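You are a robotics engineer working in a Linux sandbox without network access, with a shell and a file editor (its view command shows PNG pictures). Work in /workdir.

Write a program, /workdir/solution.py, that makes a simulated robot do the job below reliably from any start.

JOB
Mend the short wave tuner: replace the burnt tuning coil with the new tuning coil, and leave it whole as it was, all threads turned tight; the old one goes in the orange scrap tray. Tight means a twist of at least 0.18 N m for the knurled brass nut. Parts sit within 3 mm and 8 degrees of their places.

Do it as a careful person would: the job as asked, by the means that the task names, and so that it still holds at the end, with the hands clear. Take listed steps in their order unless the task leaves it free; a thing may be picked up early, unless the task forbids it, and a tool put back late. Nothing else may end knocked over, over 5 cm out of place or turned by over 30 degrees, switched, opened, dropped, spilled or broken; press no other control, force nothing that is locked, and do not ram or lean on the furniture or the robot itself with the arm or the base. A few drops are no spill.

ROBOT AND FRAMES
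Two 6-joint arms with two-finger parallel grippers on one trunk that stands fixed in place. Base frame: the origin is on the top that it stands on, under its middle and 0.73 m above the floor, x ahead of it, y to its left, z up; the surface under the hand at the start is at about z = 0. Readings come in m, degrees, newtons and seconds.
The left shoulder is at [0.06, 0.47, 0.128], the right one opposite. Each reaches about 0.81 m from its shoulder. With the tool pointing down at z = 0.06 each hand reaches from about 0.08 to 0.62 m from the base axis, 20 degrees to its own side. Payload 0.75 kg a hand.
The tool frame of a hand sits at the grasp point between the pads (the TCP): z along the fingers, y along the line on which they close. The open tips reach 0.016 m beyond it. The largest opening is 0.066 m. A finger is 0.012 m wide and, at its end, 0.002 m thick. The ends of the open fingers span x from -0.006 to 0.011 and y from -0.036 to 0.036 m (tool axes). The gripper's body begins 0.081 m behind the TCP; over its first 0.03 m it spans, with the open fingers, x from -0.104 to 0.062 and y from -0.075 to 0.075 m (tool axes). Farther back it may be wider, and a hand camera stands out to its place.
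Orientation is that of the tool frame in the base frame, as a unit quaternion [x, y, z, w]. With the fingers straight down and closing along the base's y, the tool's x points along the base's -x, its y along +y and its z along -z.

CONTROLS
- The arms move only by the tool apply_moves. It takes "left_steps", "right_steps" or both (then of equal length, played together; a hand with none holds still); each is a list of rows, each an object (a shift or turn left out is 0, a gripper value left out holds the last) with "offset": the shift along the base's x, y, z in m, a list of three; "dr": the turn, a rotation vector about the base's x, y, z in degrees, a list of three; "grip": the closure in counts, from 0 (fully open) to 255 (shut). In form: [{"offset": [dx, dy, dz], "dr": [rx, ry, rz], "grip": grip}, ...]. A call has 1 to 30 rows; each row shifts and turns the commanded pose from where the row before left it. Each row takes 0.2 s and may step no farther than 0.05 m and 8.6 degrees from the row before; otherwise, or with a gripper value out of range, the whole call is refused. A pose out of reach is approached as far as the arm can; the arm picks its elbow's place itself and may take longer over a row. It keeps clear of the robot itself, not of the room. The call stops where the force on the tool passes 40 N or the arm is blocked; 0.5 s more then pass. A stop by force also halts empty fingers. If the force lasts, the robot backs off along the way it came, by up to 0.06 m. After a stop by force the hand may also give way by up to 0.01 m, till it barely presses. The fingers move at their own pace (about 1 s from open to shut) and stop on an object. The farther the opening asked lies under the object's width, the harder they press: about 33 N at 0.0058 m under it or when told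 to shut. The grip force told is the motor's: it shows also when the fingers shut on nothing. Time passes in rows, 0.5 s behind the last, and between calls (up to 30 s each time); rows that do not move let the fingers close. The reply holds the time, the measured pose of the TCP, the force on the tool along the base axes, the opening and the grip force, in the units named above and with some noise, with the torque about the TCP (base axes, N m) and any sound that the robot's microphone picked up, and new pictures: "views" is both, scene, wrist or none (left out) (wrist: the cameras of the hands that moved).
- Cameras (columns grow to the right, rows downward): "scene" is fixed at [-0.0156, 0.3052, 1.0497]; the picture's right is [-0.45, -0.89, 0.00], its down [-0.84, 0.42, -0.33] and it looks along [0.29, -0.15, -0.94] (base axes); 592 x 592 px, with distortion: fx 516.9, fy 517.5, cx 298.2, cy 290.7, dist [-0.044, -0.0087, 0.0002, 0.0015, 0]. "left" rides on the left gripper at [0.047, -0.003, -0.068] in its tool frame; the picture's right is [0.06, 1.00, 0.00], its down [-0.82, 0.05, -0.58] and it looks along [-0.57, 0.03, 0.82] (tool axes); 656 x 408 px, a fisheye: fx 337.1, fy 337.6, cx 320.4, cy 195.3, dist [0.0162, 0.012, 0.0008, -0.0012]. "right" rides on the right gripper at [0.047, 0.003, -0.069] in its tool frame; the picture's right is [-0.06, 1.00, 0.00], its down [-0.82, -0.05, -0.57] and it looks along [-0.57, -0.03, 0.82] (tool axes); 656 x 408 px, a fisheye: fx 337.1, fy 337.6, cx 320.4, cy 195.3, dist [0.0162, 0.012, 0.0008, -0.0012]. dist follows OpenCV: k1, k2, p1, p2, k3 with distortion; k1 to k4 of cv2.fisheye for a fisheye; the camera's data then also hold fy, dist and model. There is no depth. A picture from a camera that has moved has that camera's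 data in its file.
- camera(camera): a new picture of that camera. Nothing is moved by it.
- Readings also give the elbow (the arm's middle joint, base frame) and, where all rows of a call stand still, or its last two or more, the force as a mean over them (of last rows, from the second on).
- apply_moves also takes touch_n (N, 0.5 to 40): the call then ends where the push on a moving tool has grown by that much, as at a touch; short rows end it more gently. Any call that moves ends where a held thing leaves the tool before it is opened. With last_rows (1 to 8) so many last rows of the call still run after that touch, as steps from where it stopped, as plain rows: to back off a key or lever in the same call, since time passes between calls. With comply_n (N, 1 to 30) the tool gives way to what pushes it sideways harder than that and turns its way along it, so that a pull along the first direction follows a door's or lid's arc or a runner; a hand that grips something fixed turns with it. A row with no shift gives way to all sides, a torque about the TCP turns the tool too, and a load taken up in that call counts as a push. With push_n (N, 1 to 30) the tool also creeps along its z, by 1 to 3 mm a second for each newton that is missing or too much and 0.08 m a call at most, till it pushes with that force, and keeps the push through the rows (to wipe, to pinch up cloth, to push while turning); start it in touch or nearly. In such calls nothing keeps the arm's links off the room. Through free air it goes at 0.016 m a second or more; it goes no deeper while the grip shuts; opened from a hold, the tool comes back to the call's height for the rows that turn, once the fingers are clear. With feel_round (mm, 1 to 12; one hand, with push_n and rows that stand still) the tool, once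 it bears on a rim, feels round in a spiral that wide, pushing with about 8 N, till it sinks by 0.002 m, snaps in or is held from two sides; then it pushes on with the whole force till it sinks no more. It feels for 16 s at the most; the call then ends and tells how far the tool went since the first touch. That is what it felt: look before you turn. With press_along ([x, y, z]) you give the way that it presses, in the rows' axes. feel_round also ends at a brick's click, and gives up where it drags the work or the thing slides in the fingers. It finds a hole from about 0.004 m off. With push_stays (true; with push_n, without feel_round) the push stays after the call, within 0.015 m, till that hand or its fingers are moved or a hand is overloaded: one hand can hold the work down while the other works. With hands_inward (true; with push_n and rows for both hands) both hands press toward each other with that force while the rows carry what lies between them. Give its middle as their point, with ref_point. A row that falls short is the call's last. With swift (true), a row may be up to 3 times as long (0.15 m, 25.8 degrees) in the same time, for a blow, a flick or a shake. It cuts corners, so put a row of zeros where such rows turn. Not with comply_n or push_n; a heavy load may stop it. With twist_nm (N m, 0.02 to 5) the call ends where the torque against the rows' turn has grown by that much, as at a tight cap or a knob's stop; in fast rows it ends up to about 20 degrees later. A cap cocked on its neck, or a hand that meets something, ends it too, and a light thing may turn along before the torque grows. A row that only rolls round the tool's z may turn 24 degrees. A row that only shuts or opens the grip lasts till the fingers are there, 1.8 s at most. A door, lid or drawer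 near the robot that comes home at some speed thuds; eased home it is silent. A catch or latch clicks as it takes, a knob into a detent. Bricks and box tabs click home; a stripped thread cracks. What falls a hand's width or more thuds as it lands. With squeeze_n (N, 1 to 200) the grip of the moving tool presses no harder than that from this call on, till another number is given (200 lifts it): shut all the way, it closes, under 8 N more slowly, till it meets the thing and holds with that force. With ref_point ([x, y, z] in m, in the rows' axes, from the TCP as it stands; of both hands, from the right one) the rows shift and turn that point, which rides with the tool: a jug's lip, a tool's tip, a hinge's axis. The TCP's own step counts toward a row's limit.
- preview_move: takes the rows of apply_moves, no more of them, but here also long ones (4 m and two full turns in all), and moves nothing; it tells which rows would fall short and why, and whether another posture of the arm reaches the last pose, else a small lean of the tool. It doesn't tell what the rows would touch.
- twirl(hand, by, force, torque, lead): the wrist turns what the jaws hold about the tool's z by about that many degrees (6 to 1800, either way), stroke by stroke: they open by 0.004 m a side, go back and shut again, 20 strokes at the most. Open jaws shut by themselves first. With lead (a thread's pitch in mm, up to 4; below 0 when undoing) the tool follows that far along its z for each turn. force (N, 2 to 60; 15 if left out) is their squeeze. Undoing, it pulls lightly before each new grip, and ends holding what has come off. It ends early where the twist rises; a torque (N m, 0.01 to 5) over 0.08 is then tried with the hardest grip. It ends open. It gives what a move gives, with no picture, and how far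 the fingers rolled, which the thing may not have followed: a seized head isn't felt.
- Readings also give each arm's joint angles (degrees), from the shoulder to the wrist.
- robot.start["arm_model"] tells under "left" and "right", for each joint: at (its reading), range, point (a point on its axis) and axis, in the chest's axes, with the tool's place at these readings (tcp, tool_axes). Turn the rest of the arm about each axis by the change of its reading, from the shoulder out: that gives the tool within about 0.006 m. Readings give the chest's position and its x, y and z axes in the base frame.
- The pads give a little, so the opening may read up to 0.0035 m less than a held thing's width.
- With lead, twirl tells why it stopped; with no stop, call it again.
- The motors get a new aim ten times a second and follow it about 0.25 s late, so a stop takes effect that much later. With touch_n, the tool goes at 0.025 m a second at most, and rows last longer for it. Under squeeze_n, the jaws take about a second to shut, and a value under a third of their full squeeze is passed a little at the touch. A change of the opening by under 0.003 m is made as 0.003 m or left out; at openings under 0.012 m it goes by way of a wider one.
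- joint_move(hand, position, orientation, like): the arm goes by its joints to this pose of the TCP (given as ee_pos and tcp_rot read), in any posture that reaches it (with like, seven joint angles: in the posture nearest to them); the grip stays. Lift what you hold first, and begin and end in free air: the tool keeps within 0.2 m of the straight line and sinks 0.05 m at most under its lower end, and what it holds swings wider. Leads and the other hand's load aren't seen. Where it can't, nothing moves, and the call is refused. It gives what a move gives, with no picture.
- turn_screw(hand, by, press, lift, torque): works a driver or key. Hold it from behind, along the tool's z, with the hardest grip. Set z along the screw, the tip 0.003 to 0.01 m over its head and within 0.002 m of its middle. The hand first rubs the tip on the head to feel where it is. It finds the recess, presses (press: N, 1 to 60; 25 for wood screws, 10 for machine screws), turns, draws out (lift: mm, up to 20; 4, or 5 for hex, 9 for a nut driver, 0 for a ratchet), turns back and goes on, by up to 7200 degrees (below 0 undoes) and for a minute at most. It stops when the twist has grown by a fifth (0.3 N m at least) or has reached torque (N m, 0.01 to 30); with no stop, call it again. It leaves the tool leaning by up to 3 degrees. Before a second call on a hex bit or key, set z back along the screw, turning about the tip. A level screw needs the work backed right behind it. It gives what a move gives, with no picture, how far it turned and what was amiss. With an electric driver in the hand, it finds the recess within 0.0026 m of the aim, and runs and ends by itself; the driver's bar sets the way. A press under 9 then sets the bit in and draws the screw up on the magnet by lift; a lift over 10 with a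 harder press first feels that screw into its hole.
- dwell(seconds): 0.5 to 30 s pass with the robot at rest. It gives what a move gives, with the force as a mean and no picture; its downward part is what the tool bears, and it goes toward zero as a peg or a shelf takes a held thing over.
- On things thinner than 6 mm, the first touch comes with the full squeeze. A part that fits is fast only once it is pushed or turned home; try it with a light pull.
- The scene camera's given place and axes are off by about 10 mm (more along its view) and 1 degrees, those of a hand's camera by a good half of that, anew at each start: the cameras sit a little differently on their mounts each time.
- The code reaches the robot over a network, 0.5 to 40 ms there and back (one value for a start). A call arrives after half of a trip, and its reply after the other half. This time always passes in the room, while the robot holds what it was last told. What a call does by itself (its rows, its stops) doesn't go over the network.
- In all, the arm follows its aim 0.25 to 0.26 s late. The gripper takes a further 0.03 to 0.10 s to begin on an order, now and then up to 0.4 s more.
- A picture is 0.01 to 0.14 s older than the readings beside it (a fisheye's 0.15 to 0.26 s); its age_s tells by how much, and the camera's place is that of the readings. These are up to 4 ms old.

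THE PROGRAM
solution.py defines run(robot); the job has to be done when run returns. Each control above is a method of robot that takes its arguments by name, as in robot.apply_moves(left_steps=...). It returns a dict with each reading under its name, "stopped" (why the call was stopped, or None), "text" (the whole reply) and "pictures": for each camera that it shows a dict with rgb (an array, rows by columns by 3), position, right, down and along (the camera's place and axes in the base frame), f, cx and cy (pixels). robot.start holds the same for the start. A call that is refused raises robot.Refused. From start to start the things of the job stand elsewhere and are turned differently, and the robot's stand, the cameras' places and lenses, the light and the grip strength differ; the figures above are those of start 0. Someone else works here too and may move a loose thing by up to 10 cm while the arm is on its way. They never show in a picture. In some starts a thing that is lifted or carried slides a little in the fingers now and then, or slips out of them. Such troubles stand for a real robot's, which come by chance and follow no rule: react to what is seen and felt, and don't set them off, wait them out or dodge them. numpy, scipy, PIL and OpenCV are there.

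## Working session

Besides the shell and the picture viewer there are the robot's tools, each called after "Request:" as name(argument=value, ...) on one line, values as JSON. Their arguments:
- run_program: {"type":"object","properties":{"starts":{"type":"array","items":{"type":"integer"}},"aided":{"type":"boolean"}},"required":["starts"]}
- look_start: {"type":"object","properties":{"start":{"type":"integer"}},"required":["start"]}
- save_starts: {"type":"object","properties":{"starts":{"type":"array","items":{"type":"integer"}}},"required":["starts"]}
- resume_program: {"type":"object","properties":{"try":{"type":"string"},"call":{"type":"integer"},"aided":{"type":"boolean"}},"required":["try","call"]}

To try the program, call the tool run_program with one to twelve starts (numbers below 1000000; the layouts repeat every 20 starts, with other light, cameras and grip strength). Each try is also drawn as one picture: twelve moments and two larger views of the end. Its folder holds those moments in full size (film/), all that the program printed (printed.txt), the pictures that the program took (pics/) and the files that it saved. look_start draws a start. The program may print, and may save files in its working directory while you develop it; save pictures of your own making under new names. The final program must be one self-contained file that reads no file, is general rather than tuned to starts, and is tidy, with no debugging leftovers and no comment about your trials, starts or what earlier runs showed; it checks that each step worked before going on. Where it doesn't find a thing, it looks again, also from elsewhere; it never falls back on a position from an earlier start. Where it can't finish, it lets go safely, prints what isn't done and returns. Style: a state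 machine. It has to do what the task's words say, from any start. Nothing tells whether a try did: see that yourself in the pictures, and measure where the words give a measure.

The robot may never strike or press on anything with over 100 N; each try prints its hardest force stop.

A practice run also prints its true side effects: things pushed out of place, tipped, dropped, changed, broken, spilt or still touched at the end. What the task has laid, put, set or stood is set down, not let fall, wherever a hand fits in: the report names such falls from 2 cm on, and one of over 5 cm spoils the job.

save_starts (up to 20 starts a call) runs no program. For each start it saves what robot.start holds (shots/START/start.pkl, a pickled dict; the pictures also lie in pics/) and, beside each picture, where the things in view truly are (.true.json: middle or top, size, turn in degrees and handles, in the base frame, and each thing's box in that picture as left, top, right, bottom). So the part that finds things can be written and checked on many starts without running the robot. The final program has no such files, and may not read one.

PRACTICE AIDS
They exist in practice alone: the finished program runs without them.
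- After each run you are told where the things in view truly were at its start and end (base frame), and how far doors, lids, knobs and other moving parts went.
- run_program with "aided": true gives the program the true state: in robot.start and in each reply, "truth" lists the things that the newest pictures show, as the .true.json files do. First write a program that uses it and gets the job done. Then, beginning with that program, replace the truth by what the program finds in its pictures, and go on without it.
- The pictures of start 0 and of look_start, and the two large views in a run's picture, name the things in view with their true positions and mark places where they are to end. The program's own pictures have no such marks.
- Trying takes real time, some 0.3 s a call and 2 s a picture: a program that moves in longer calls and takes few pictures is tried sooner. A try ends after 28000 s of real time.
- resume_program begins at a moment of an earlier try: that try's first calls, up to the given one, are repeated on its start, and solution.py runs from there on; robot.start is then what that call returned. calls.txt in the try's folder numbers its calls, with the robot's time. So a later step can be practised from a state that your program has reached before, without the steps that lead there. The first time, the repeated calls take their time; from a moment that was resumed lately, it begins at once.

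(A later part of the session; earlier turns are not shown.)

```bash
cd /workdir/dev; cat p3_vision.py p5_survey.py p6_room.py
```

```text
# ---------------------------------------------------------------- pictures

BOARD_COLOUR = np.array([0.49, 0.645, 0.765], np.float32)
SWELLING = 0.4  # pixels
# A finger's outline from its far edge over the tip to its near edge; y counts from the pad.
FINGER = np.array([[-18.5, 4.74, -30], [-1.28, -0.14, 16.43], [8.83, 0.14, 17.11], [15.65, 18.3, -20]]) * MM

# Points on a thing's outline, the outline's direction, the way out of the thing, and a
# test of the colours inside and outside.
Edges = namedtuple("Edges", "points along outward test")
Fit = namedtuple("Fit", "pose information found share")
NO_FIT = Fit(None, None, 0, 0.0)


def camera_pose(picture):
    axes = np.transpose([picture["right"], picture["down"], picture["along"]])
    return Pose(picture["position"], Rotation.from_matrix(axes).as_matrix())


def blueness(colour):
    return (colour[..., 2] - colour[..., 0]) / (colour.sum(-1) + 0.05)


def greenness(colour):
    return (colour[..., 1] - (colour[..., 0] + colour[..., 2]) / 2) / (colour.sum(-1) + 0.05)


def brightness(colour):
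    return colour.mean(-1)


def finger_outline(width, side):
    return (FINGER + Y * width / 2) * [1, side, 1]


class View:
    """A hand camera's picture, balanced by the board's blue, and the camera's pose."""

    def __init__(self, picture, arm, gain=None):
        self.arm, self.q, self.width = arm, arm.q, arm.width
        self.focal = np.array([picture["f"], picture["fy"]])
        self.centre = np.array([picture["cx"], picture["cy"]])
        self.lens = np.r_[np.array(picture["dist"])[3::-1], 1]
        image = picture["rgb"].astype(np.float32) / 255
        self.size = np.array(image.shape[1::-1])
        self.gain = self.balance(image, gain)
        self.image = image * self.gain
        self.covered = np.zeros(image.shape[:2], np.uint8)
        self.place()

    @staticmethod
    def balance(image, before):
        colours = cv2.blur(image, (5, 5))[::3, ::3].reshape(-1, 3)
        blue = blueness(colours)
        least = max(0.05, 0.6 * np.percentile(blue, 95))
        board = colours[(blue > least) & (brightness(colours) > 0.25)]
        if before is not None and len(board) < 0.06 * len(colours):
            return before
        return BOARD_COLOUR / np.median(board, 0) if len(board) else np.ones(3, np.float32)

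    def place(self):
        """Takes the camera's pose, and what the fingers hide, from the arm's calibration."""
        self.tool = self.arm.true_chain(self.q)[0]
        self.pose = self.tool @ self.arm.mount
        self.hidden = self.covered.copy()
        for side in (1, -1):
            far, tip, near, back = self.tool @ finger_outline(self.width, side)
            shares = np.linspace(0, 1, 12)[:, None]
            rim = self.project(np.vstack([tip + (far - tip) * 1.8 * shares[::-1], near + (back - near) * 1.75 * shares]))
            outer = 2 * self.size[0] * np.sign(rim[-1, 0] - rim[12, 0])
            rim = np.vstack([rim, rim[-1] + [outer, 0], rim[-1] + [outer, 2000], rim[0] + [0, 2000]])
            cv2.fillPoly(self.hidden, [rim.round().astype(np.int32)], 1)
        self.hidden = cv2.dilate(self.hidden, np.ones((7, 7), np.uint8))

    def cover(self, points):
        """Counts what lies behind the hull of these points as hidden."""
        cv2.fillConvexPoly(self.covered, cv2.convexHull(self.project(points).round().astype(np.int32)), 1)
        self.place()

    def uncover(self):
        self.covered[:] = 0
        self.place()

    def project(self, points):
        local = (points - self.pose.p) @ self.pose.R
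        off_axis = norm(local[..., :2]) + 1e-12
        angle = np.arctan2(off_axis, local[..., 2])
        radius = angle * np.polyval(self.lens, np.minimum(angle, 1.6) ** 2)
        return local[..., :2] * (radius / off_axis)[..., None] * self.focal + self.centre

    def rays(self, pixels):
        flat = (pixels - self.centre) / self.focal
        radius = angle = norm(flat) + 1e-12
        for _ in range(6):
            angle = radius / np.polyval(self.lens, angle ** 2)
        local = np.concatenate([flat * (np.sin(angle) / radius)[..., None], np.cos(angle)[..., None]], -1)
        return local @ self.pose.R.T

    def at_height(self, pixels, z):
        rays = self.rays(pixels)
        return self.pose.p + rays * ((z - self.pose.p[2]) / np.minimum(rays[..., 2], -0.02))[..., None]

    def reach(self, point, doubt):
        """How many pixels a search has to cover for a thing at `point` with this covariance."""
        return max(7.0, 1.5 * np.sqrt(np.trace(doubt[:3, :3])) * self.focal[0] / norm(point - self.pose.p))

    def shows(self, pixels, hiding=True):
        inside = ((pixels > 3) & (pixels < self.size - 4)).all(-1)
        if hiding:
            index = np.clip(pixels, 0, self.size - 1).astype(int)
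            inside &= self.hidden[index[..., 1], index[..., 0]] == 0
        return inside

    def colours(self, pixels):
        flat = np.asarray(pixels, np.float32).reshape(len(pixels), -1, 2)
        sampled = cv2.remap(self.image, flat, None, cv2.INTER_LINEAR, borderMode=cv2.BORDER_REPLICATE)
        return sampled.reshape(pixels.shape[:-1] + (3,))

    def crossings(self, pixels, normals, reach, test):
        """Offsets along the normals at which edges pass `test`; infinite where there is none."""
        offsets = np.arange(-reach - 3, reach + 3.01, 0.5)
        lines = pixels[:, None] + offsets[:, None] * normals[:, None]
        aside = 1.2 * (normals[:, ::-1] * [1, -1])[:, None]
        colours = (self.colours(lines - aside) + self.colours(lines) + self.colours(lines + aside)) / 3
        slope = norm(gaussian_filter1d(colours, 1.5, axis=1, order=1))
        before, after = np.roll(slope, 1, 1), np.roll(slope, -1, 1)
        peaks = (slope >= before) & (slope > after) & (slope > 0.008) & (np.abs(offsets) <= reach)
        peaks &= slope > 0.6 * cv2.dilate(slope, np.ones((1, 11), np.uint8))
        peaks &= test(np.roll(colours, 5, 1), np.roll(colours, -5, 1))
        finer = 0.25 * (before - after) / np.minimum(before - 2 * slope + after, -1e-9)
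        return np.where(peaks, offsets + finer, np.inf)


def measure(view, outline, pose, reach):
    """For each outline point in sight: how a move or a swelling shifts it, and the edges near it.

    Where an edge runs along the line of sight, its points crowd in the picture and are thinned out.
    """
    rows, offsets = [np.zeros((0, 7))], [np.zeros((0, int(4 * reach) + 13))]
    for edges in outline(pose.inv() @ view.pose.p):
        points = pose @ edges.points
        pixels = view.project(points)
        spacing = np.minimum(1, 2.5 * norm(cross(edges.along @ pose.R.T, unit(points - view.pose.p))))
        seen = view.shows(pixels) & (np.diff(np.cumsum(np.r_[0.5, spacing]) // 1) > 0)
        if not seen.any():
            continue
        points, pixels = points[seen], pixels[seen]
        slopes = np.stack([view.project(points + 1e-5 * e) - pixels for e in np.eye(3)], -1) / 1e-5
        along, outward = (np.einsum("nij,nj->ni", slopes, v[seen] @ pose.R.T) for v in (edges.along, edges.outward))
        normals = unit(along[:, ::-1] * [1, -1])
        normals *= np.sign((normals * outward).sum(1))[:, None]
        pull = np.einsum("ni,nij->nj", normals, slopes)
        rows.append(np.c_[pull, cross(points - pose.p, pull), np.ones(len(pull))])
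        offsets.append(view.crossings(pixels, normals, reach, edges.test))
    return np.vstack(rows), np.vstack(offsets)


def fit(view, outline, guess, doubt, reach):
    """The pose near `guess` (covariance `doubt`) at which an outline lies on the picture's edges.

    Blur and glare make things look a little larger or smaller; that swelling is fitted too.
    """
    pose, swelling, prior = guess, 0.0, block_diag(np.linalg.inv(doubt), SWELLING ** -2)
    for reach in [r for r in (48, 32, 20, 12, 7, 4) if r <= reach] + [3, 3]:
        rows, offsets = measure(view, outline, pose, reach)
        change, noise = np.r_[np.zeros(6), swelling], max(0.6, reach / 6)
        for scale in np.geomspace(reach * 0.7, max(0.8, reach / 5), 6):
            misses = offsets - (rows @ change)[:, None]
            misses = np.clip(misses[np.arange(len(rows)), np.abs(misses).argmin(1)], -1e3, 1e3)
            weights = 1 / (1 + (misses / scale) ** 2) ** 2 / noise ** 2
            information = rows.T @ (rows * weights[:, None])
            change += np.linalg.solve(information + prior,
                                      rows.T @ (weights * misses) - prior @ (np.r_[pose.change_from(guess), 0] + change))
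        pose, swelling = pose.moved(change[:6]), change[6]
    found = int((np.abs(misses) < 1.2).sum())
    lost = np.outer(information[6, :6], information[6, :6]) / (information + prior)[6, 6]
    return Fit(pose, information[:6, :6] - lost, found, found / max(len(rows), 1))


def match(view, outline, pose, shifts, depth):
    """Scores each shift of a thing from `pose` by the colours `depth` inside and outside its outline."""
    passed, shown = np.zeros(len(shifts)), np.full(len(shifts), 10)
    for edges in outline(pose.inv() @ view.pose.p):
        if len(edges.points):
            points, along, outward = pose @ edges.points[::2], edges.along[::2] @ pose.R.T, edges.outward[::2] @ pose.R.T
            across = unit(cross(along, points - view.pose.p))
            across *= depth * np.sign((across * outward).sum(1))[:, None]
            inside, outside = (view.project(points + side * across + shifts[:, None]) for side in (-1, 1))
            seen = view.shows(inside) & view.shows(outside)
            passed += (seen & edges.test(view.colours(inside), view.colours(outside))).sum(1)
            shown += seen.sum(1)
    return passed / shown


def merit(found):
    return found.found * found.share


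def best_fit(view, outline, guesses, shifts, depth, doubt, possible=bool):
    """The best possible fit from the most promising of the guesses, each tried at all shifts."""
    scores = [match(view, outline, guess, shifts, depth) for guess in guesses]
    ranked = sorted(zip(scores, guesses), key=lambda pair: -pair[0].max())
    starts = islice(filter(possible, (guess + shifts[score.argmax()] for score, guess in ranked)), 4)
    fits = [fit(view, outline, start, doubt, view.reach(start.p, spread(depth, 0))) for start in starts]
    return max((found for found in fits if possible(found.pose)), key=merit, default=NO_FIT)


def grid(u, v, count):
    steps = np.arange(-count, count + 1)
    return (steps[:, None, None] * u + steps[:, None] * v).reshape(-1, 3)


def segment(a, b, outward, test, step=4 * MM):
    count = max(2, int(norm(b - a) / step))
    points = a + (np.arange(count)[:, None] + 0.5) / count * (b - a)
    return Edges(points, np.tile(unit(b - a), (count, 1)), np.tile(outward, (count, 1)), test)


def ring(radius, z, test, count=48):
    angles = np.arange(count) * 2 * np.pi / count
    outward = np.stack([np.cos(angles), np.sin(angles), 0 * angles], 1)
    return Edges(radius * outward + Z * z, cross(Z, outward), outward, test)


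def only(edges, keep):
    return Edges(edges.points[keep], edges.along[keep], edges.outward[keep], edges.test)


def half_ring(eye, radius, z, test, near, count=48):
    """The half of a cylinder's rim that faces the eye, or the other half."""
    edges = ring(radius, z, test, count)
    facing = (unit(eye[:2] - edges.points[:, :2]) * edges.outward[:, :2]).sum(1)
    return only(edges, facing > 0.12 if near else facing < -0.12)


def flanks(eye, radius, low, high, test, step=2 * MM):
    """The two straight sides of a cylinder round the z axis."""
    if norm(eye[:2]) < 1.05 * radius:
        return []
    aside = np.arccos(radius / norm(eye[:2]))
    outwards = [level(heading(eye) + side * aside) for side in (1, -1)]
    return [segment(radius * o + Z * low, radius * o + Z * high, o, test, step) for o in outwards]


def seam(eye, radius, z, outward, test):
    """The visible half of a circle on a cylinder's side."""
    edges = half_ring(eye, radius, z, test, True)
    return edges._replace(outward=np.tile(outward, (len(edges.points), 1)))


def cylinder_outline(eye, radius, low, high, test, step=2 * MM):
    """The silhouette of a cylinder round the z axis: its top end, its bottom end and its sides."""
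    rims = [half_ring(eye, radius, z, test, False) if (eye[2] - z) * way > 0 else seam(eye, radius, z, way * Z, test)
            for z, way in ((high, 1), (low, -1))]
    return rims + flanks(eye, radius, low, high, test, step)


def box_outline(eye, low, high, rounding, test):
    """The silhouette of a box with rounded edges."""
    low, high, edges = low + rounding, high - rounding, []
    for k, s, t in product(range(3), (-1, 1), (-1, 1)):
        i, j = (k + 1) % 3, (k + 2) % 3
        a = low.copy()
        a[i], a[j] = (high if s > 0 else low)[i], (high if t > 0 else low)[j]
        sight = eye - a
        if (sight[i] * s > rounding) != (sight[j] * t > rounding):
            along = np.eye(3)[k]
            outward = unit(cross(along, sight))
            outward *= np.sign(outward[i] * s + outward[j] * t)
            a += rounding * outward
            edges.append(segment(a, a + along * (high - low), outward, test))
    return edges


# ---------------------------------------------------------------- calibration

PICTURE_NOISE = spread(0.2 * MM, 0.06 * DEG)


class Survey:
    """A Kalman filter for where the tuner stands and how far the arms' readings are off."""

    def __init__(self, robot):
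        self.robot = robot
        self.tuner, self.knows_tuner = Pose(), False
        self.last_posture = {arm: arm.q for arm in robot.arms}
        self.start_over()

    def start_over(self):
        """Drops all that has been learnt about the arms."""
        for arm in self.robot.arms:
            arm.errors = np.zeros(len(ERROR_SIZES))
        self.covariance = np.diag(np.r_[ERROR_SIZES, ERROR_SIZES, 15 * MM, 15 * MM, 3 * DEG] ** 2)
        self.known_mounts = set()

    def own(self, arm):
        first = len(ERROR_SIZES) * self.robot.arms.index(arm)
        return np.arange(first, first + len(ERROR_SIZES))

    def loosen(self, shift=3 * MM, angle=2 * DEG):
        """Allows for the tuner having been moved."""
        self.covariance[-3:, -3:] += np.diag([shift, shift, angle]) ** 2

    def slopes(self, view, point, of_fingers=False):
        """How the unknowns move a sighted pose away from where it is expected."""
        rows = np.zeros((6, len(self.covariance)))
        rows[:, self.own(view.arm)] = view.arm.sensitivity(view.q, point)
        if of_fingers:
            rows[:, self.own(view.arm)[:-6]] = 0
        else:
            rows[[0, 1, 5], [-3, -2, -1]] = -1
        return rows

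    def note(self, view, found, of_fingers=False):
        """Takes in one sighting, unless it is far from all that is known."""
        to_camera = lever(found.pose.p - view.pose.p)
        noise = np.linalg.inv(found.information / 3 + np.eye(6)) + to_camera @ PICTURE_NOISE @ to_camera.T
        relative, taken = view.pose.inv() @ found.pose, np.zeros(len(self.covariance))
        for attempt in range(3):
            seen = view.pose @ relative
            rows = self.slopes(view, seen.p, of_fingers)
            miss = (view.tool if of_fingers else self.tuner).change_from(seen) + rows @ taken
            weight = np.linalg.inv(rows @ self.covariance @ rows.T + noise)
            if attempt == 0 and miss @ weight @ miss > 60:
                return False
            gain = self.covariance @ rows.T @ weight
            step, taken = gain @ miss - taken, gain @ miss
            for arm in self.robot.arms:
                arm.errors = arm.errors + step[self.own(arm)]
            self.tuner = self.tuner.moved(np.r_[step[-3:-1], 0, 0, 0, step[-1]])
            view.place()
        self.covariance -= gain @ rows @ self.covariance
        self.covariance = (self.covariance + self.covariance.T) / 2
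        return True

    def see_fingers(self, view):
        """Measures where the camera sits on its hand, if both fingers show clearly."""
        x, y, z = view.tool.R.T * 2 * MM
        view.hidden[:] = 0
        found = best_fit(view, fingers(view.width), [view.tool + z * k for k in range(-12, 13, 2)], grid(x, y, 9),
                         2 * MM, spread(6 * MM, 0.5 * DEG))
        if found.share > 0.7 and self.note(view, found, of_fingers=True):
            self.known_mounts.add(view.arm)
        view.place()

    def doubt(self, view, point):
        """Covariance of the tuner's pose, at `point`, as this view's camera would see it."""
        rows = self.slopes(view, point)
        rows[:, -3:] = lever(point - self.tuner.p) @ rows[:, -3:]
        return rows @ self.covariance @ rows.T

    def drift(self, view):
        """Allows for the readings' errors changing a little with the posture."""
        drifting = self.own(view.arm)[:9]
        travel = min(norm(view.q - self.last_posture[view.arm]), 2.0)
        self.covariance[drifting, drifting] += travel * (0.03 * ERROR_SIZES[:9]) ** 2
        self.last_posture[view.arm] = view.q

    def see_tuner(self, view, outline):
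        """Fits the tuner's outline near its known place and takes in the result."""
        doubt = 4 * self.doubt(view, self.tuner.p) + spread(1 * MM, 0.4 * DEG)
        found = fit(view, outline, self.tuner, doubt, view.reach(self.tuner.p + Z * DECK, doubt))
        return found.found >= 25 and found.share > 0.45 and self.note(view, found)

    def find_tuner(self, view, outline):
        """Searches the whole view for the tuner and takes it to stand where it shows."""
        guesses = [guess for pixel in patches(view, TUNER)[:3] for guess in TUNER.rests(view, pixel, 0.0)]
        if self.knows_tuner:
            guesses = [guess for guess in guesses if guess.R[:, 0] @ self.tuner.R[:, 0] > 0.3]
        if not guesses:
            return False
        found = search(view, TUNER, outline, guesses, 4 * self.doubt(view, guesses[0].p) + TUNER.doubt)
        if found.found < 70 or found.share < 0.5:
            return False
        self.tuner, self.knows_tuner = upright(found.pose.p * [1, 1, 0], heading(found.pose.R[:, 0])), True
        self.loosen(0.05, 20 * DEG)
        return self.note(view, found)


# ---------------------------------------------------------------- free space

# Spheres (x, y, z, radius) that cover a finger, y counted from its pad, and the rest of a hand.
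FINGER_SPHERES = np.array([[1, 1.5, 14, 3], [6, 1.5, 14, 3], [-1, 3, 6, 4], [6, 3, 6, 4], [-3, 4, -3, 5], [7, 4, -3, 5],
                           [-8, 8, -18, 9], [9, 8, -18, 9], [-12, 15, -42, 15], [15, 15, -42, 15],
                           [0, 20, -68, 22]]) * MM
HAND_SPHERES = np.array([[0, -58, -95, 23], [0, -29, -95, 24], [0, 0, -95, 24], [0, 29, -95, 24], [0, 58, -95, 23],
                         [51, 0, -75, 18], [32, 0, -100, 20], [-58, 0, -120, 27], [-88, 8, -120, 27],
                         [-88, -8, -120, 27], [0, 0, -135, 40], [0, 0, -200, 40]]) * MM

Box = namedtuple("Box", "pose low high")
Cylinder = namedtuple("Cylinder", "pose radius low high")


def distance(solid, points):
    """How far the points are outside a box or cylinder; negative inside."""
    local = (points - solid.pose.p) @ solid.pose.R
    if isinstance(solid, Box):
        beyond = np.maximum(solid.low - local, local - solid.high)
    else:
        beyond = np.stack([norm(local[:, :2]) - solid.radius,
                           np.maximum(solid.low - local[:, 2], local[:, 2] - solid.high)], 1)
    return norm(np.maximum(beyond, 0)) + np.minimum(beyond.max(1), 0)


def finger_spheres(width):
    finger = FINGER_SPHERES + [0, width / 2, 0, 0]
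    return np.vstack([finger, finger * [1, -1, 1, 1]])


def hand_spheres(arm):
    """Spheres that cover the hand as it is now, and what it holds."""
    load = arm.held.part.surface(arm.held.grasp.inv()) if arm.held else np.zeros((0, 3))
    return np.vstack([finger_spheres(arm.width), HAND_SPHERES, np.c_[load, np.zeros(len(load))]])


def cloud(arm, postures, spheres):
    """The hand's spheres and the forearm's, in the base frame, at all the postures."""
    rows = []
    for q in postures:
        tool, joints, _ = arm.true_chain(q)
        rows += [np.c_[tool @ spheres[:, :3], spheres[:, 3]], np.c_[np.linspace(joints[4], joints[2], 6)[1:], [0.04] * 5]]
    return np.vstack(rows)


def hand_cloud(arm, poses, width):
    return cloud(arm, arm.postures(poses), np.vstack([finger_spheres(width), HAND_SPHERES]))


def cloud_gap(one, other):
    return (cdist(one[:, :3], other[:, :3]) - one[:, 3:] - other[:, 3]).min()


def clearance(arm, postures, spheres, solids, other=None):
    """The least gap, over the postures, between the arm and the solids or the other arm."""
    swept = cloud(arm, postures, spheres)
    gaps = [(distance(solid, swept[:, :3]) - swept[:, 3]).min() for solid in solids]
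    if other is not None:
        gaps.append(cloud_gap(swept, cloud(other, [other.q], hand_spheres(other))) - 0.012)
    return min(gaps)


def route(arm, goal, solids, other, margin=0.015):
    """Postures that lead to posture `goal` over all solids, lifted no higher than needed; or None."""
    spheres = hand_spheres(arm)
    ends = clearance(arm, [arm.q, goal], spheres, solids, other)
    lift = np.array([0, -1, 0, 0, 0.7, 0]) * DEG
    for first, second in sorted(product((0, 5, 11, 19, 30), repeat=2), key=sum):
        corners = [arm.q, arm.q + first * lift, goal + second * lift, goal]
        path = [q for a, b in zip(corners, corners[1:]) if (a != b).any()
                for q in np.linspace(a, b, 2 + int(np.abs((b - a) * [2, 2, 1.5, 1, 1, 0.5]).max() / (4 * DEG)))[1:]]
        path = np.clip(path or [goal], *arm.limits.T)
        if clearance(arm, path, spheres, solids, other) >= min(margin, ends - 1 * MM):
            return list(path)
    return None


def strain_of(arm, poses, width, solids):
    """How awkward a row of nearby tool poses is for the arm; infinite if it is impossible."""
    if poses[0].axis[2] > -0.42:
        return np.inf
    postures = arm.postures(poses)
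    ease = min(arm.ease(q) for q in postures)
    if ease < 1 * DEG:
        return np.inf
    finger_gap, hand_gap = (clearance(arm, postures, spheres, solids) for spheres in (finger_spheres(width), HAND_SPHERES))
    if finger_gap < 0.7 * MM or hand_gap < 4 * MM:
        return np.inf
    lacks = np.maximum([(14 * DEG - ease) / (8 * DEG), (20 * MM - hand_gap) / (12 * MM), (3 * MM - finger_gap) / (2 * MM)], 0)
    return lacks @ lacks + 0.3 * (postures[0][5] / np.pi) ** 2 + 0.15 * postures[0][3] ** 2
```

```bash
cd /workdir/dev; cat p7_bench.py
```

```text
# ---------------------------------------------------------------- the bench

Hold = namedtuple("Hold", "part grasp")


def load_pose(arm):
    return arm.tool @ arm.held.grasp.inv()


def convincing(found):
    return found.found >= 28 and found.share > 0.5


def plausible(found):
    return found.found >= 22 and found.share > (0.3 if found.found >= 50 else 0.4)


def likelier(expected, other):
    """The fit at the expected place, unless the other is clearly better."""
    return other if other.share > expected.share + 0.1 and other.found > expected.found else expected


def right_way_round(view, part, outline, found, doubt):
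    """The fit as it is, unless the part's two ends show clearly that it is the other way round."""
    flipped = part.flipped(found.pose)
    other = fit(view, outline, flipped, doubt, view.reach(flipped.p, spread(2 * MM, 0)))
    return other if merit(other) > 1.12 * merit(found) else found


class Bench:
    """What is known of the things on the board, and how pictures keep it up to date."""

    def __init__(self, robot):
        self.survey = Survey(robot)
        self.on_rod = {part: part.home for part in (BURNT, CAN, NUT)}
        self.places, self.gains = {}, {}
        self.robot_posts = [Cylinder(Pose(), 0.08, 0, 1)] + [Cylinder(Pose(arm.shoulder), 0.08, -1, 0.03) for arm in robot.arms]
        self.board = np.array([[np.inf, np.inf], [-np.inf, -np.inf]])

    @property
    def tuner(self):
        return self.survey.tuner

    def pose_of(self, thing):
        return self.tuner + Z * self.on_rod[thing] if thing in self.on_rod else self.places.get(thing)

    def floor(self, places):
        """The height of the board, or of the bench in front of it."""
        return BOARD_TOP * (places[..., 0] > self.board[0, 0])

    def is_on_rod(self, pose):
        return norm((pose.p - self.tuner.p)[:2]) < 9 * MM and pose.axis[2] > 0.9

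    def is_home(self, part, within=1.5 * MM):
        return abs(self.on_rod.get(part, np.inf) - part.home) < within

    def is_in_tray(self, part):
        if part not in self.places or TRAY not in self.places:
            return False
        middle = self.places[TRAY].inv() @ part.middle(self.places[part])
        return bool(((middle > TRAY.low) & (middle < TRAY.high))[:2].all())

    def is_parked(self, part):
        return part in self.places and norm((self.tuner.inv() @ part.middle(self.places[part]))[:2] - PARKING[part]).min() < 0.02

    def forget(self, thing):
        self.on_rod.pop(thing, None)
        self.places.pop(thing, None)

    def note(self, thing, pose):
        self.forget(thing)
        if isinstance(thing, Part) and self.is_on_rod(pose):
            self.on_rod[thing] = max(pose.p[2], thing.home)
        elif isinstance(thing, Part):
            self.places[thing] = pose + Z * max(0, self.floor(thing.middle(pose)) - thing.surface(pose)[:, 2].min())
        else:
            self.places[thing] = upright(pose.p * [1, 1, 0], heading(pose.R[:, 0]))

    def tuner_solids(self, without):
        """The tuner with all that is on its rod."""
        return ([TUNER.solid(self.tuner), Box(self.tuner, *CAPACITOR), Cylinder(self.tuner, ROD_RADIUS, 0, ROD_TOP)]
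                + [part.solid(self.pose_of(part)) for part in self.on_rod if part is not without])

    def solids(self, without=None):
        """All that a hand must not touch; the things behind the board count as a stepped wall."""
        near, far = min(self.board[0, 0], 0.25), np.clip(self.board[1, 0], 0.45, 0.8)
        solids = [Box(Pose(), -np.ones(3), np.array([1, 1, 0])),
                  Box(Pose(X * near), np.array([-3 * MM, -1, -1]), np.array([1, 1, BOARD_TOP])), *self.robot_posts,
                  Box(Pose(X * far), np.array([0, -1, 0]), np.array([1, 1, 0.15])),
                  Box(Pose(X * far), np.array([0.07, -1, 0]), np.array([1, 1, 0.28]))]
        if self.survey.knows_tuner:
            solids += self.tuner_solids(without)
        for thing, pose in self.places.items():
            if thing is TRAY:
                for low, high in zip(TRAY.low + [[0, 0, 0], [0, 0, 0], [0, 0, 0], [0.096, 0, 0], [0, 0.126, 0]],
                                     TRAY.high - [[0, 0, 0.026], [0.096, 0, 0], [0, 0.126, 0], [0, 0, 0], [0, 0, 0]]):
                    solids.append(Box(pose, low, high))
            elif thing is not without:
                solids.append(thing.solid(pose))
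        return solids

    def tuner_outline(self, eye):
        edges, top = TUNER.outline(eye), max([0.07, *self.on_rod.values()])
        if top < ROD_TOP - 6 * MM:
            return edges + rod_outline(eye, top + 2 * MM)
        if self.is_home(CAN):
            edges.append(ring(CAN.radius, CAN.home, pale_edge))
        if self.is_home(NUT, 0.7 * MM):
            edges.append(half_ring(eye, NUT.radius, NUT.home, ends(is_brass), False, 40))
        return edges

    def view(self, picture, arm):
        view = View(picture, arm, self.gains.get(arm))
        self.gains[arm] = view.gain
        self.survey.drift(view)
        if arm not in self.survey.known_mounts and arm.width > OPENING - 4 * MM:
            self.survey.see_fingers(view)
        return view

    def see_tuner(self, view):
        """Looks for the tuner where it was, then allows for a nudge, then searches the view."""
        survey = self.survey
        if survey.knows_tuner:
            if survey.see_tuner(view, self.tuner_outline):
                return True
            survey.loosen(6 * MM, 3 * DEG)
            if survey.see_tuner(view, self.tuner_outline):
                return True
        return survey.find_tuner(view, self.tuner_outline)

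    def see_board(self, view):
        mask = (is_board(cv2.blur(view.image, (5, 5))) & (view.hidden == 0)).astype(np.uint8)
        count, labels, stats, _ = cv2.connectedComponentsWithStats(cv2.erode(mask, np.ones((3, 3), np.uint8)))
        if count > 1 and stats[1:, 4].max() > 12000:
            pixels = np.argwhere(labels == 1 + stats[1:, 4].argmax())[::11, ::-1].astype(float)
            points = view.at_height(pixels, BOARD_TOP)
            near = points[norm(points - view.pose.p) < 1.8 * view.pose.p[2], :2]
            if len(near) > 100:
                low, high = np.percentile(near, [0.3, 99.7], axis=0)
                self.board = np.array([np.minimum(self.board[0], low), np.maximum(self.board[1], high)])

    def see_hold(self, view):
        """Measures how the held part sits between the fingers, in which it may have slid or swung."""
        part, grasp = view.arm.held
        grip = grasp.inv() @ (-Z * part.grip_depth)
        to_base = np.kron(np.eye(2), view.tool.R) @ lever(grasp.inv().p - grip)
        doubt = to_base @ spread(np.array([2, 0.7, 2]) * MM, np.array([0.8, 4, 0.8]) * DEG) @ to_base.T
        found = as_before = fit(view, part.held_outline, load_pose(view.arm), doubt, 12)
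        if found.share < 0.7:
            guesses = [view.tool @ Pose(grip, turn(Y * angle)) @ Pose(-grip) @ grasp.inv()
                       for angle in np.arange(-56, 57, 8) * DEG]
            shifts = grid(view.tool.R[:, 0] * 2.5 * MM, view.tool.axis * 2.5 * MM, int(part.length / (8 * MM)) + 2)
            found = likelier(found, best_fit(view, part.held_outline, guesses, shifts, 2.5 * MM, doubt))
        found = right_way_round(view, part, part.held_outline, found, doubt)
        if convincing(found):
            view.arm.held = Hold(part, found.pose.inv() @ view.tool)
        view.cover(part.surface(load_pose(view.arm)))
        return convincing(found) or plausible(as_before)

    def fit_on_rod(self, view, part):
        doubt = self.survey.doubt(view, self.pose_of(part).p) + spread([0.4 * MM, 0.4 * MM, 3 * MM], 1 * DEG)
        heights = np.arange(part.home, ROD_TOP + part.mouth + 2 * MM, 2 * MM)
        return best_fit(view, part.outline, [self.tuner + Z * z for z in heights], np.zeros((1, 3)), 2 * MM, doubt)

    def fit_in_place(self, view, thing):
        pose = self.places[thing]
        found = fit(view, thing.outline, pose, thing.doubt, view.reach(pose.p, spread(2 * MM, 0)))
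        return found if found.share > 0.7 else likelier(found, search(view, thing, thing.outline, [pose], thing.doubt))

    def could_show(self, view, thing, pose):
        """Whether a thing could be at `pose`, clear of the tuner, and would be in plain sight there."""
        if not self.may_be_at(thing, pose.p):
            return False
        if isinstance(thing, Block):
            return True
        if self.is_on_rod(pose):
            return pose.p[2] > thing.home - 6 * MM
        if view.shows(view.project(thing.surface(pose))).mean() < 0.75:
            return False
        inner = min(thing.radius, thing.length / 2)
        core = pose @ np.linspace(-Z * inner, Z * (inner - thing.length), 4)
        sight = np.linspace(thing.middle(pose), view.pose.p, 80)
        return all(distance(solid, core).min() > inner - 6 * MM and distance(solid, sight).min() > 3 * MM
                   for solid in self.tuner_solids(thing))

    def see(self, view, thing):
        """The thing's pose as this view shows it, at its known place or else within a push of it; or None."""
        found = (self.fit_on_rod(view, thing) if thing in self.on_rod
                 else self.fit_in_place(view, thing) if thing in self.places else NO_FIT)
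        if not convincing(found):
            other = search(view, thing, thing.outline, list(self.guesses(view, thing)), thing.doubt,
                           lambda pose: self.could_show(view, thing, pose))
            if convincing(other) and merit(other) > (27 if thing is CAN else 20):
                found = likelier(found, other)
        if found.found and isinstance(thing, Part) and not self.is_on_rod(found.pose):
            found = right_way_round(view, thing, thing.outline, found, thing.doubt)
        if not plausible(found):
            return None
        self.note(thing, found.pose)
        return self.places.get(thing, found.pose)

    def refresh(self, view, without=None):
        """Looks again at the loose things whose places are in the view."""
        for thing, pose in list(self.places.items()):
            if thing is not without and norm(pose.p - view.pose.p) < 0.4 and view.shows(view.project(pose.p), thing is not TRAY):
                self.see(view, thing)

    def guesses(self, view, thing):
        """Poses on the board, on the tuner's deck, on the can and on the rod that would suit the view."""
        ledges = []
        if isinstance(thing, Part):
            yield from (self.tuner + Z * z for z in np.arange(thing.home, ROD_TOP + thing.mouth + 2 * MM, 5 * MM))
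            ledges.append((TUNER.solid(self.tuner), DECK))
        if thing is NUT and CAN in self.on_rod:
            ledges.append((CAN.solid(self.pose_of(CAN)), self.on_rod[CAN]))
        for pixel in [pixel for pixel in patches(view, thing) if self.may_be_at(thing, view.at_height(pixel, 0.04))][:12]:
            yield from thing.rests(view, pixel, self.floor(view.at_height(pixel, 2 * BOARD_TOP)))
            for solid, top in ledges:
                yield from (pose for pose in thing.rests(view, pixel, top)
                            if distance(solid, thing.middle(pose)[None] * [1, 1, 0] + Z * top)[0] < 5 * MM)

    def may_be_at(self, thing, place):
        known = self.pose_of(thing)
        if known is not None and norm((place - known.p)[:2]) > 0.16:
            return False
        return bool(((place[:2] > self.board[0] - [0.27, 0.15]) & (place[:2] < self.board[1] + [-0.01, 0.15])).all())

    def free_spots(self, part, spots):
        """Those of the spots round the tuner that are level and have room for the part."""
        spots = self.tuner @ np.c_[spots, np.zeros(len(spots))]
        spots[:, 2] = self.floor(spots)
        room = max(part.radius, part.length / 2)
        on_board = ((spots[:, :2] > self.board[0] + room) & (spots[:, :2] < self.board[1] - room)).all(1)
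        before_board = (spots[:, 0] < self.board[0, 0] - room - 0.01) & (norm(spots) > 0.195)
        gaps = np.min([distance(solid, spots + Z * 8 * MM) for solid in self.solids(part)[2:]], axis=0)
        return spots[(on_board | before_board) & (gaps > room + 0.018)]


# Places to put parts aside, in the tuner's frame.  The nut goes on the bench, as the board gives under the work.
PARKING = {NUT: [(-0.185, -0.08), (-0.185, 0.08), (-0.185, -0.14), (-0.185, 0.14), (-0.185, -0.21), (-0.185, 0.21),
                 (-0.22, -0.15), (-0.22, 0.15), (-0.105, 0.06), (-0.105, -0.06)],
           CAN: [(-0.1, -0.125), (-0.1, 0.19), (-0.105, -0.09), (-0.105, 0.16), (-0.105, -0.19), (0.115, -0.10), (0.12, 0.06)]}
SPARE_ROOM = [(-0.06, 0.22), (-0.03, -0.115), (0.0, 0.2), (0.04, -0.115), (-0.08, 0.3), (-0.1, -0.125), (0.08, 0.22),
              (0.0, 0.36), (0.11, -0.14), (0.09, 0.32), (-0.11, 0.12)]
```

```bash
cd /workdir/dev; cat p8_hands.py
```

```text
# ---------------------------------------------------------------- handling

Plan = namedtuple("Plan", "arm grasp pose")
# Angles between the tool and a part's axis, the handiest first.
TILTS = np.array([0, 15, 25, 35, -55, 55, -48, 48, -62, 62, 90, -90, 72, -72, 108, -108, 125, -125, 140, -140,
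                  180, 155]) * DEG
# Where the mouth of a bore is tried, round the place at which the rod was seen.
TRIES = [np.zeros(3)] + [radius * level(angle * DEG) for radius, count in ((1.5 * MM, 6), (2.9 * MM, 10))
                         for angle in np.arange(count) * 360 / count]


def spins(pose):
    """The turns of a round part about its own axis at which it can be gripped."""
    angles = np.arange(0, 360, 15) if abs(pose.axis[2]) > 0.7 else (0, 180, 20, -20, 160, -160)
    return [pose @ upright(np.zeros(3), angle * DEG) for angle in angles]


def spun_like(pose, other):
    return Pose(pose.p, swing(other.axis, pose.axis) @ other.R)


def opening(part):
    return min(OPENING, 2 * part.radius + 15 * MM)


def backed(tool, part):
    """The tool drawn back from a grip until the fingers are clear of the part."""
    return tool + Z * 0.015 * norm(tool.axis[:2]) - tool.axis * (0.026 if part is NUT else 0.045)


class Hands:
    """Looking for things, taking them, carrying them and putting them on the board or the rod."""

    def __init__(self, link):
        self.robot = Robot(link)
        self.bench = Bench(self.robot)
        self.resting = set()
        self.attempt, self.setbacks = None, []

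    # ---- moving and looking

    def gap(self, arm):
        return clearance(arm, [arm.q], hand_spheres(arm), self.bench.solids())

    def nearest_arms(self, point):
        return sorted((arm for arm in self.robot.arms if not arm.held), key=lambda arm: norm(point - arm.shoulder))

    def travel(self, arm, pose, alone=True):
        other = self.robot.other(arm)
        if alone and not other.held:
            self.rest(other)
        self.resting.discard(arm)
        goal = arm.posture(pose)
        path = goal is not None and route(arm, goal, self.bench.solids(), other)
        if not path or not self.robot.follow(arm, path, 0.03 if arm.held else 0.04):
            raise Trouble(f"the {arm.name} hand did not get where it had to go")
        if not arm.knows_aim and self.gap(arm) > 0.04:
            self.robot.reset_aim(arm)

    def rest(self, arm):
        if arm not in self.resting:
            self.travel(arm, pointing([0.28, 0.4 * arm.side, 0.2], -0.3 * arm.side), alone=False)
            self.resting.add(arm)

    def look(self, arm, sure=False):
        """A new view; it also shows how a held part hangs, and with `sure` it has to."""
        view = self.bench.view(self.robot.picture(arm), arm)
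        if arm.held and not self.bench.see_hold(view) and sure:
            raise Trouble(f"the {arm.held.part.name} does not hang as it should")
        return view

    def look_at(self, arm, point, away, swung=0.0, lean=0.0):
        """A view of `point`, under the fingertips and `away` from the camera; None if out of reach."""
        spot = Pose(-arm.mount.p - away * (turn(-Y * 19 * DEG) @ Z))
        for more, less in product((0, 12, 24, 36), (1, 0.5)):
            pose = pointing(point, heading(point - arm.shoulder) + swung * less, lean + more * DEG) @ spot
            if strain_of(arm, [pose], OPENING, self.bench.solids()) < 1:
                self.travel(arm, pose)
                if arm.width < OPENING - 4 * MM:
                    self.robot.grip(arm, OPENING)
                view = self.look(arm)
                self.bench.see_board(view)
                return view
        return None

    def views_of(self, known, away):
        """Views of the place where a thing was, then of all parts of the bench, the nearest first."""
        middle = np.array([0.35, 0, 0]) if known is None else known
        spots = [(x, y + self.bench.tuner.p[1]) for x in (0.22, 0.34, 0.46) for y in (-0.34, -0.09, 0.17, 0.42)]
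        spots += product((0.02, 0.11), (-0.27, -0.13, 0.13, 0.27))
        sweep = sorted((np.array([x, y, 0.02]) for x, y in spots), key=lambda point: norm(point - middle))
        near = [] if known is None else [(known, away, 0.0), (known, away + 0.06, 45 * DEG)]
        for point, away, swung in near + [(point, 0.3, 0.0) for point in sweep]:
            for arm in self.nearest_arms(point):
                view = self.look_at(arm, point, away, swung)
                if view:
                    yield view
                    break

    def find_tuner(self):
        known = self.bench.tuner @ np.array([0, 0.02, 0.08]) if self.bench.survey.knows_tuner else None
        for view in self.views_of(known, 0.22):
            if self.bench.see_tuner(view):
                return view
        raise Trouble("the tuner is nowhere to be seen")

    def calibrate(self):
        """Measures how far the arms' readings are off, from three views of the tuner with each hand."""
        bench = self.bench
        for arm in self.robot.arms:
            for swung, lean, away in ((0, 10, 0.25), (35, 15, 0.17), (-35, 30, 0.17)):
                view = self.look_at(arm, bench.tuner @ np.array([0, 0.01, 0.09]), away, swung * DEG, lean * DEG)
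                if view and not bench.see_tuner(view):
                    raise Trouble("the tuner is not where it was")
            if arm not in bench.survey.known_mounts:
                raise Trouble(f"the {arm.name} camera does not show its fingers clearly")

    def find(self, thing, near=None):
        bench = self.bench
        if thing in bench.on_rod and bench.see(self.find_tuner(), thing):
            return
        pose = bench.pose_of(thing)
        for view in self.views_of(near if pose is None else thing.middle(pose), 0.2):
            bench.refresh(view, without=thing)
            if bench.see(view, thing):
                return self.look_at_end(thing)
        bench.forget(thing)
        raise Trouble(f"the {thing.name} is nowhere to be seen")

    def look_at_end(self, thing):
        """Looks along a can or a nut that lies on its side, whose two ends look alike from above."""
        pose = self.bench.pose_of(thing)
        if thing in (CAN, NUT) and abs(pose.axis[2]) < 0.7:
            middle = thing.middle(pose)
            for arm in self.nearest_arms(middle):
                swung = np.clip(wrap(heading(pose.axis) - heading(middle - arm.shoulder), np.pi), -55 * DEG, 55 * DEG)
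                view = self.look_at(arm, middle, 0.18, swung, 24 * DEG)
                if view and self.bench.see(view, thing):
                    return

    # ---- planning

    def rise(self, part, pose):
        """How far a part has to be lifted from `pose` to be free."""
        on_rod = self.bench.is_on_rod(pose)
        return max(0.0, ROD_TOP + part.length + 15 * MM - pose.p[2]) if on_rod else 0.045

    def note_setback(self):
        if self.attempt:
            self.setbacks.append(self.attempt)
        self.attempt = None

    def reluctance(self, tool):
        """Grows once more than one attempt with the tool at about this pose has come to nothing."""
        changes = [tool.change_from(failed) / np.repeat([0.04, 30 * DEG], 3) for failed in self.setbacks]
        return max(0, sum(np.exp(-change @ change) for change in changes) - 1)

    def best_spin(self, arm, part, grasp, poses, lifting=True):
        """The least strain at which the arm can take or leave the part at one of the poses, and that pose.

        The can is kept facing the way it did, unless that is awkward.
        """
        solids, best = self.bench.solids(part), (np.inf, None)
        for rank, pose in enumerate(poses):
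            rise = Z * self.rise(part, pose) * lifting
            for spun in spins(pose):
                tool = spun @ grasp
                strain = strain_of(arm, [tool, backed(tool, part), tool + rise], opening(part), solids)
                strain += 4 * abs(tool.R[2, 1]) + rank / len(poses) + self.reluctance(tool)
                if part is CAN and arm.held:
                    strain += min(1, 4 * norm(spun.change_from(load_pose(arm))[3:]))
                best = min(best, (strain, spun), key=lambda pair: pair[0])
            if best[0] < (rank + 1) / len(poses) + 0.5:
                break
        return best

    def plan(self, part, targets=None):
        """An arm and a grasp that suit the part where it is and at one of the targets; or None.

        Without targets the part is to be turned or pressed where it is, with the tool along its axis.
        """
        pose, best = self.bench.pose_of(part), (np.inf, None)
        beyonds = part.beyonds if pose.axis[2] < 0.7 else part.beyonds[:1]
        for rank, tilt in enumerate([0.0] if targets is None else TILTS):
            for arm, beyond in product(self.robot.arms, beyonds):
                grasp = part.grasp(tilt, beyond)
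                strain, spun = self.best_spin(arm, part, grasp, [pose], targets is not None)
                strain += 0.1 * rank + (beyond - beyonds[0]) / (5 * MM)
                if targets is not None and strain < best[0]:
                    strain += self.best_spin(arm, part, grasp, targets)[0]
                best = min(best, (strain, Plan(arm, grasp, spun)), key=lambda pair: pair[0])
            if best[0] < 0.1 * rank + 1:
                break
        return best[1]

    def standing_room(self, part):
        return [] if part.pins else [part.standing(spot) for spot in self.bench.free_spots(part, PARKING[part])]

    def lying_room(self, part, lean=0.0):
        """Lying poses at the free places; best are those with the top towards a shoulder, whence it is easily stood up."""
        return [part.lying(spot, heading(min((arm.shoulder - spot for arm in self.robot.arms), key=norm)) + way * DEG, lean)
                for way in (0, 30, -30, 60, -60, 90, -90, 135, -135, 180) for spot in self.bench.free_spots(part, SPARE_ROOM)]

    def inverted_room(self, part):
        return [Pose(spot, turn(Y * np.pi)) for spot in self.bench.free_spots(part, SPARE_ROOM)]

    @property
    def rooms(self):
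        return self.standing_room, self.lying_room, self.inverted_room

    # ---- taking and leaving

    def sight(self, arm, part, expected):
        """A close view of a part that should be at `expected`, and the pose that it shows."""
        view = self.look(arm)
        located = part in self.bench.on_rod and self.bench.see_tuner(view)
        pose = self.bench.see(view, part) or (self.bench.pose_of(part) if located else None)
        if pose is None or norm(pose.p - expected.p) > 10 * MM or pose.axis @ expected.axis < np.cos(12 * DEG):
            raise Trouble(f"the {part.name} is not where it was")
        return view, spun_like(Pose(pose.p) if part in self.bench.on_rod else pose, expected)

    def take(self, part, plan, alone=True):
        """Grips the part as planned; returns the last view of it from before."""
        if plan is None:
            raise Trouble(f"no hand can take the {part.name} where it is")
        robot, arm, self.attempt = self.robot, plan.arm, plan.pose @ plan.grasp
        self.travel(arm, backed(self.attempt, part), alone)
        if abs(arm.width - opening(part)) > 3 * MM:
            robot.grip(arm, opening(part))
        view, pose = self.sight(arm, part, plan.pose)
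        robot.go(arm, pose @ plan.grasp + Z * 2 * MM, 0.012)
        self.close_on(arm, part, pose, plan.grasp)
        return view, pose

    def close_on(self, arm, part, pose, grasp):
        self.robot.settle(arm, pose @ grasp, across=0.8 * MM, height=1.2 * MM, angle=1.5 * DEG)
        if norm(arm.tool.p - pose @ grasp.p) > 3.5 * MM:
            raise Trouble(f"the fingers do not get round the {part.name}")
        self.robot.grip(arm, 0, part.squeeze)
        if not arm.spans(part):
            raise Trouble(f"the fingers missed the {part.name}")
        arm.held = Hold(part, grasp + Z * (pose.inv() @ arm.tool.p - grasp.p)[2])
        if part in self.bench.on_rod:
            self.bench.survey.loosen(1 * MM, 0.5 * DEG)
        self.bench.forget(part)

    def lift(self, arm):
        start = arm.tool
        rise = self.rise(arm.held.part, load_pose(arm))
        for _ in range(3):
            if rise < 7 * MM or self.robot.feel(arm, start.p[2] + 7 * MM - arm.tool.p[2]):
                break
            self.robot.exert(arm, np.zeros(3), rows=2)
        else:
            raise Trouble(f"the {arm.held.part.name} does not come free")
        self.robot.go(arm, start + Z * rise, 0.012, free=False)
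        return self.look(arm)

    def release(self, arm):
        part, pose = arm.held.part, load_pose(arm)
        self.robot.exert(arm, np.zeros(3), rows=2)
        self.robot.grip(arm, opening(part))
        arm.held, self.attempt = None, None
        self.bench.note(part, pose)
        if part in self.bench.on_rod:
            self.bench.survey.loosen(1 * MM, 0.5 * DEG)

    def let_go(self, arm):
        part = arm.held.part
        self.release(arm)
        self.robot.go(arm, backed(arm.tool, part), 0.015, free=False)

    def spin_for(self, arm, targets):
        part, grasp = arm.held
        for spare in (0, 5 * MM):
            _, pose = self.best_spin(arm, part, grasp, [target + Z * spare for target in targets])
            if pose is not None:
                self.attempt = pose @ grasp
                return pose - Z * spare
        raise Trouble(f"the {arm.name} hand cannot put the {part.name} down as it holds it")

    def lower(self, arm, pose):
        """Lowers the held part until it rests at about `pose`; tells how much higher it stays."""
        if load_pose(arm).p[2] > pose.p[2] + 6 * MM:
            self.robot.go(arm, pose @ arm.held.grasp + Z * 4 * MM, 0.01, free=False)
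        self.robot.feel(arm, min(pose.p[2] - load_pose(arm).p[2], 0) - 6 * MM)
        return load_pose(arm).p[2] - pose.p[2]

    def set_down(self, arm, targets):
        """Sets the held part down at one of the poses that `targets()` gives, looking once more from above."""
        for _ in range(4):
            pose = self.spin_for(arm, targets())
            self.travel(arm, pose @ arm.held.grasp + Z * 0.045)
            self.bench.refresh(self.look(arm))
            target = min(targets(), key=lambda target: norm(target.p - pose.p), default=None)
            if target and norm(target.p - pose.p) < 8 * MM and (load_pose(arm).axis @ pose.axis) > np.cos(8 * DEG):
                if self.lower(arm, spun_like(target, pose)) > 12 * MM:
                    raise Trouble(f"something is in the way of the {arm.held.part.name}")
                return self.let_go(arm)
        raise Trouble(f"the place for the {arm.held.part.name} does not stay put")

    def park(self, arm):
        """Sets the held part down at a free place, if need be on its rim."""
        part, grasp = arm.held
        for room in [*self.rooms, *(partial(self.lying_room, lean=lean * DEG) for lean in (25, -25, 50, -50))]:
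            if self.best_spin(arm, part, grasp, [pose + Z * 5 * MM for pose in room(part)])[1]:
                return self.set_down(arm, lambda: room(part))
        raise Trouble(f"there is no place for the {part.name} as it is held")

    def put_aside(self, part):
        """Brings a part to a free place, as near upright as one grip can."""
        plan = next(filter(None, (self.plan(part, room(part)) for room in self.rooms)), None)
        self.take(part, plan)
        self.lift(plan.arm)
        self.park(plan.arm)

    def look_past_load(self, arm, tool, view):
        """Sights the rod from as near the pose `tool` as the held part and the fingers allow, if they do."""
        tuner, solids = self.bench.tuner, self.bench.solids()
        rod = tuner @ np.vstack([ring(6 * MM, z, None, 6).points for z in (ROD_TOP, ROD_TOP - 10 * MM)])
        case = tuner @ np.vstack([edges.points for edges in TUNER.outline(tuner.inv() @ (tool @ arm.mount.p))])
        for shift in sorted(grid(X * 0.012, Y * 0.012, 9), key=norm):
            seen_from = view.tool @ (tool + shift).inv()
            if (view.shows(view.project(seen_from @ rod)).all() and view.shows(view.project(seen_from @ case)).sum() > 25
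                    and strain_of(arm, [tool + shift], arm.width, solids) < np.inf):
                self.travel(arm, tool + shift)
                if not self.bench.see_tuner(self.look(arm, sure=True)):
                    raise Trouble("the tuner is not where it was")
                return
        self.travel(arm, tool)

    def slip_on(self, arm, view):
        """Lowers the held part over the rod as far as it goes by itself."""
        robot, bench, part = self.robot, self.bench, arm.held.part
        spun = self.spin_for(arm, [bench.tuner + Z * part.loose])
        above = Z * self.rise(part, spun)
        self.look_past_load(arm, spun @ arm.held.grasp + above, view)
        if norm((bench.tuner.p - spun.p)[:2]) > 15 * MM:
            raise Trouble("the tuner has moved")
        loose = Pose(bench.tuner.p + Z * part.loose, spun.R)
        robot.go(arm, loose @ arm.held.grasp + above, 0.012)
        entry = loose + Z * (ROD_TOP + part.mouth - part.loose)
        for count, offset in enumerate(TRIES):
            if count % 3 == 0:
                robot.go(arm, entry @ arm.held.grasp + offset + Z * 4 * MM, 0.012, free=False)
                self.look(arm, sure=True)
            goal, mouth = entry @ arm.held.grasp + offset, arm.held.grasp.inv() @ (-Z * part.mouth)
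            robot.go(arm, goal + Z * 2.5 * MM, 0.006, free=False)
            robot.settle(arm, goal + Z * 2.5 * MM, across=0.35 * MM, height=1.3 * MM, angle=0.8 * DEG, point=mouth)
            robot.feel(arm, ROD_TOP - 5 * MM - (arm.tool @ mouth)[2], mouth)
            if (arm.tool @ mouth)[2] < ROD_TOP - 3 * MM:
                self.look(arm)
                return self.lower(arm, loose + offset / 2)
        raise Trouble(f"the {part.name} does not go over the rod")
```

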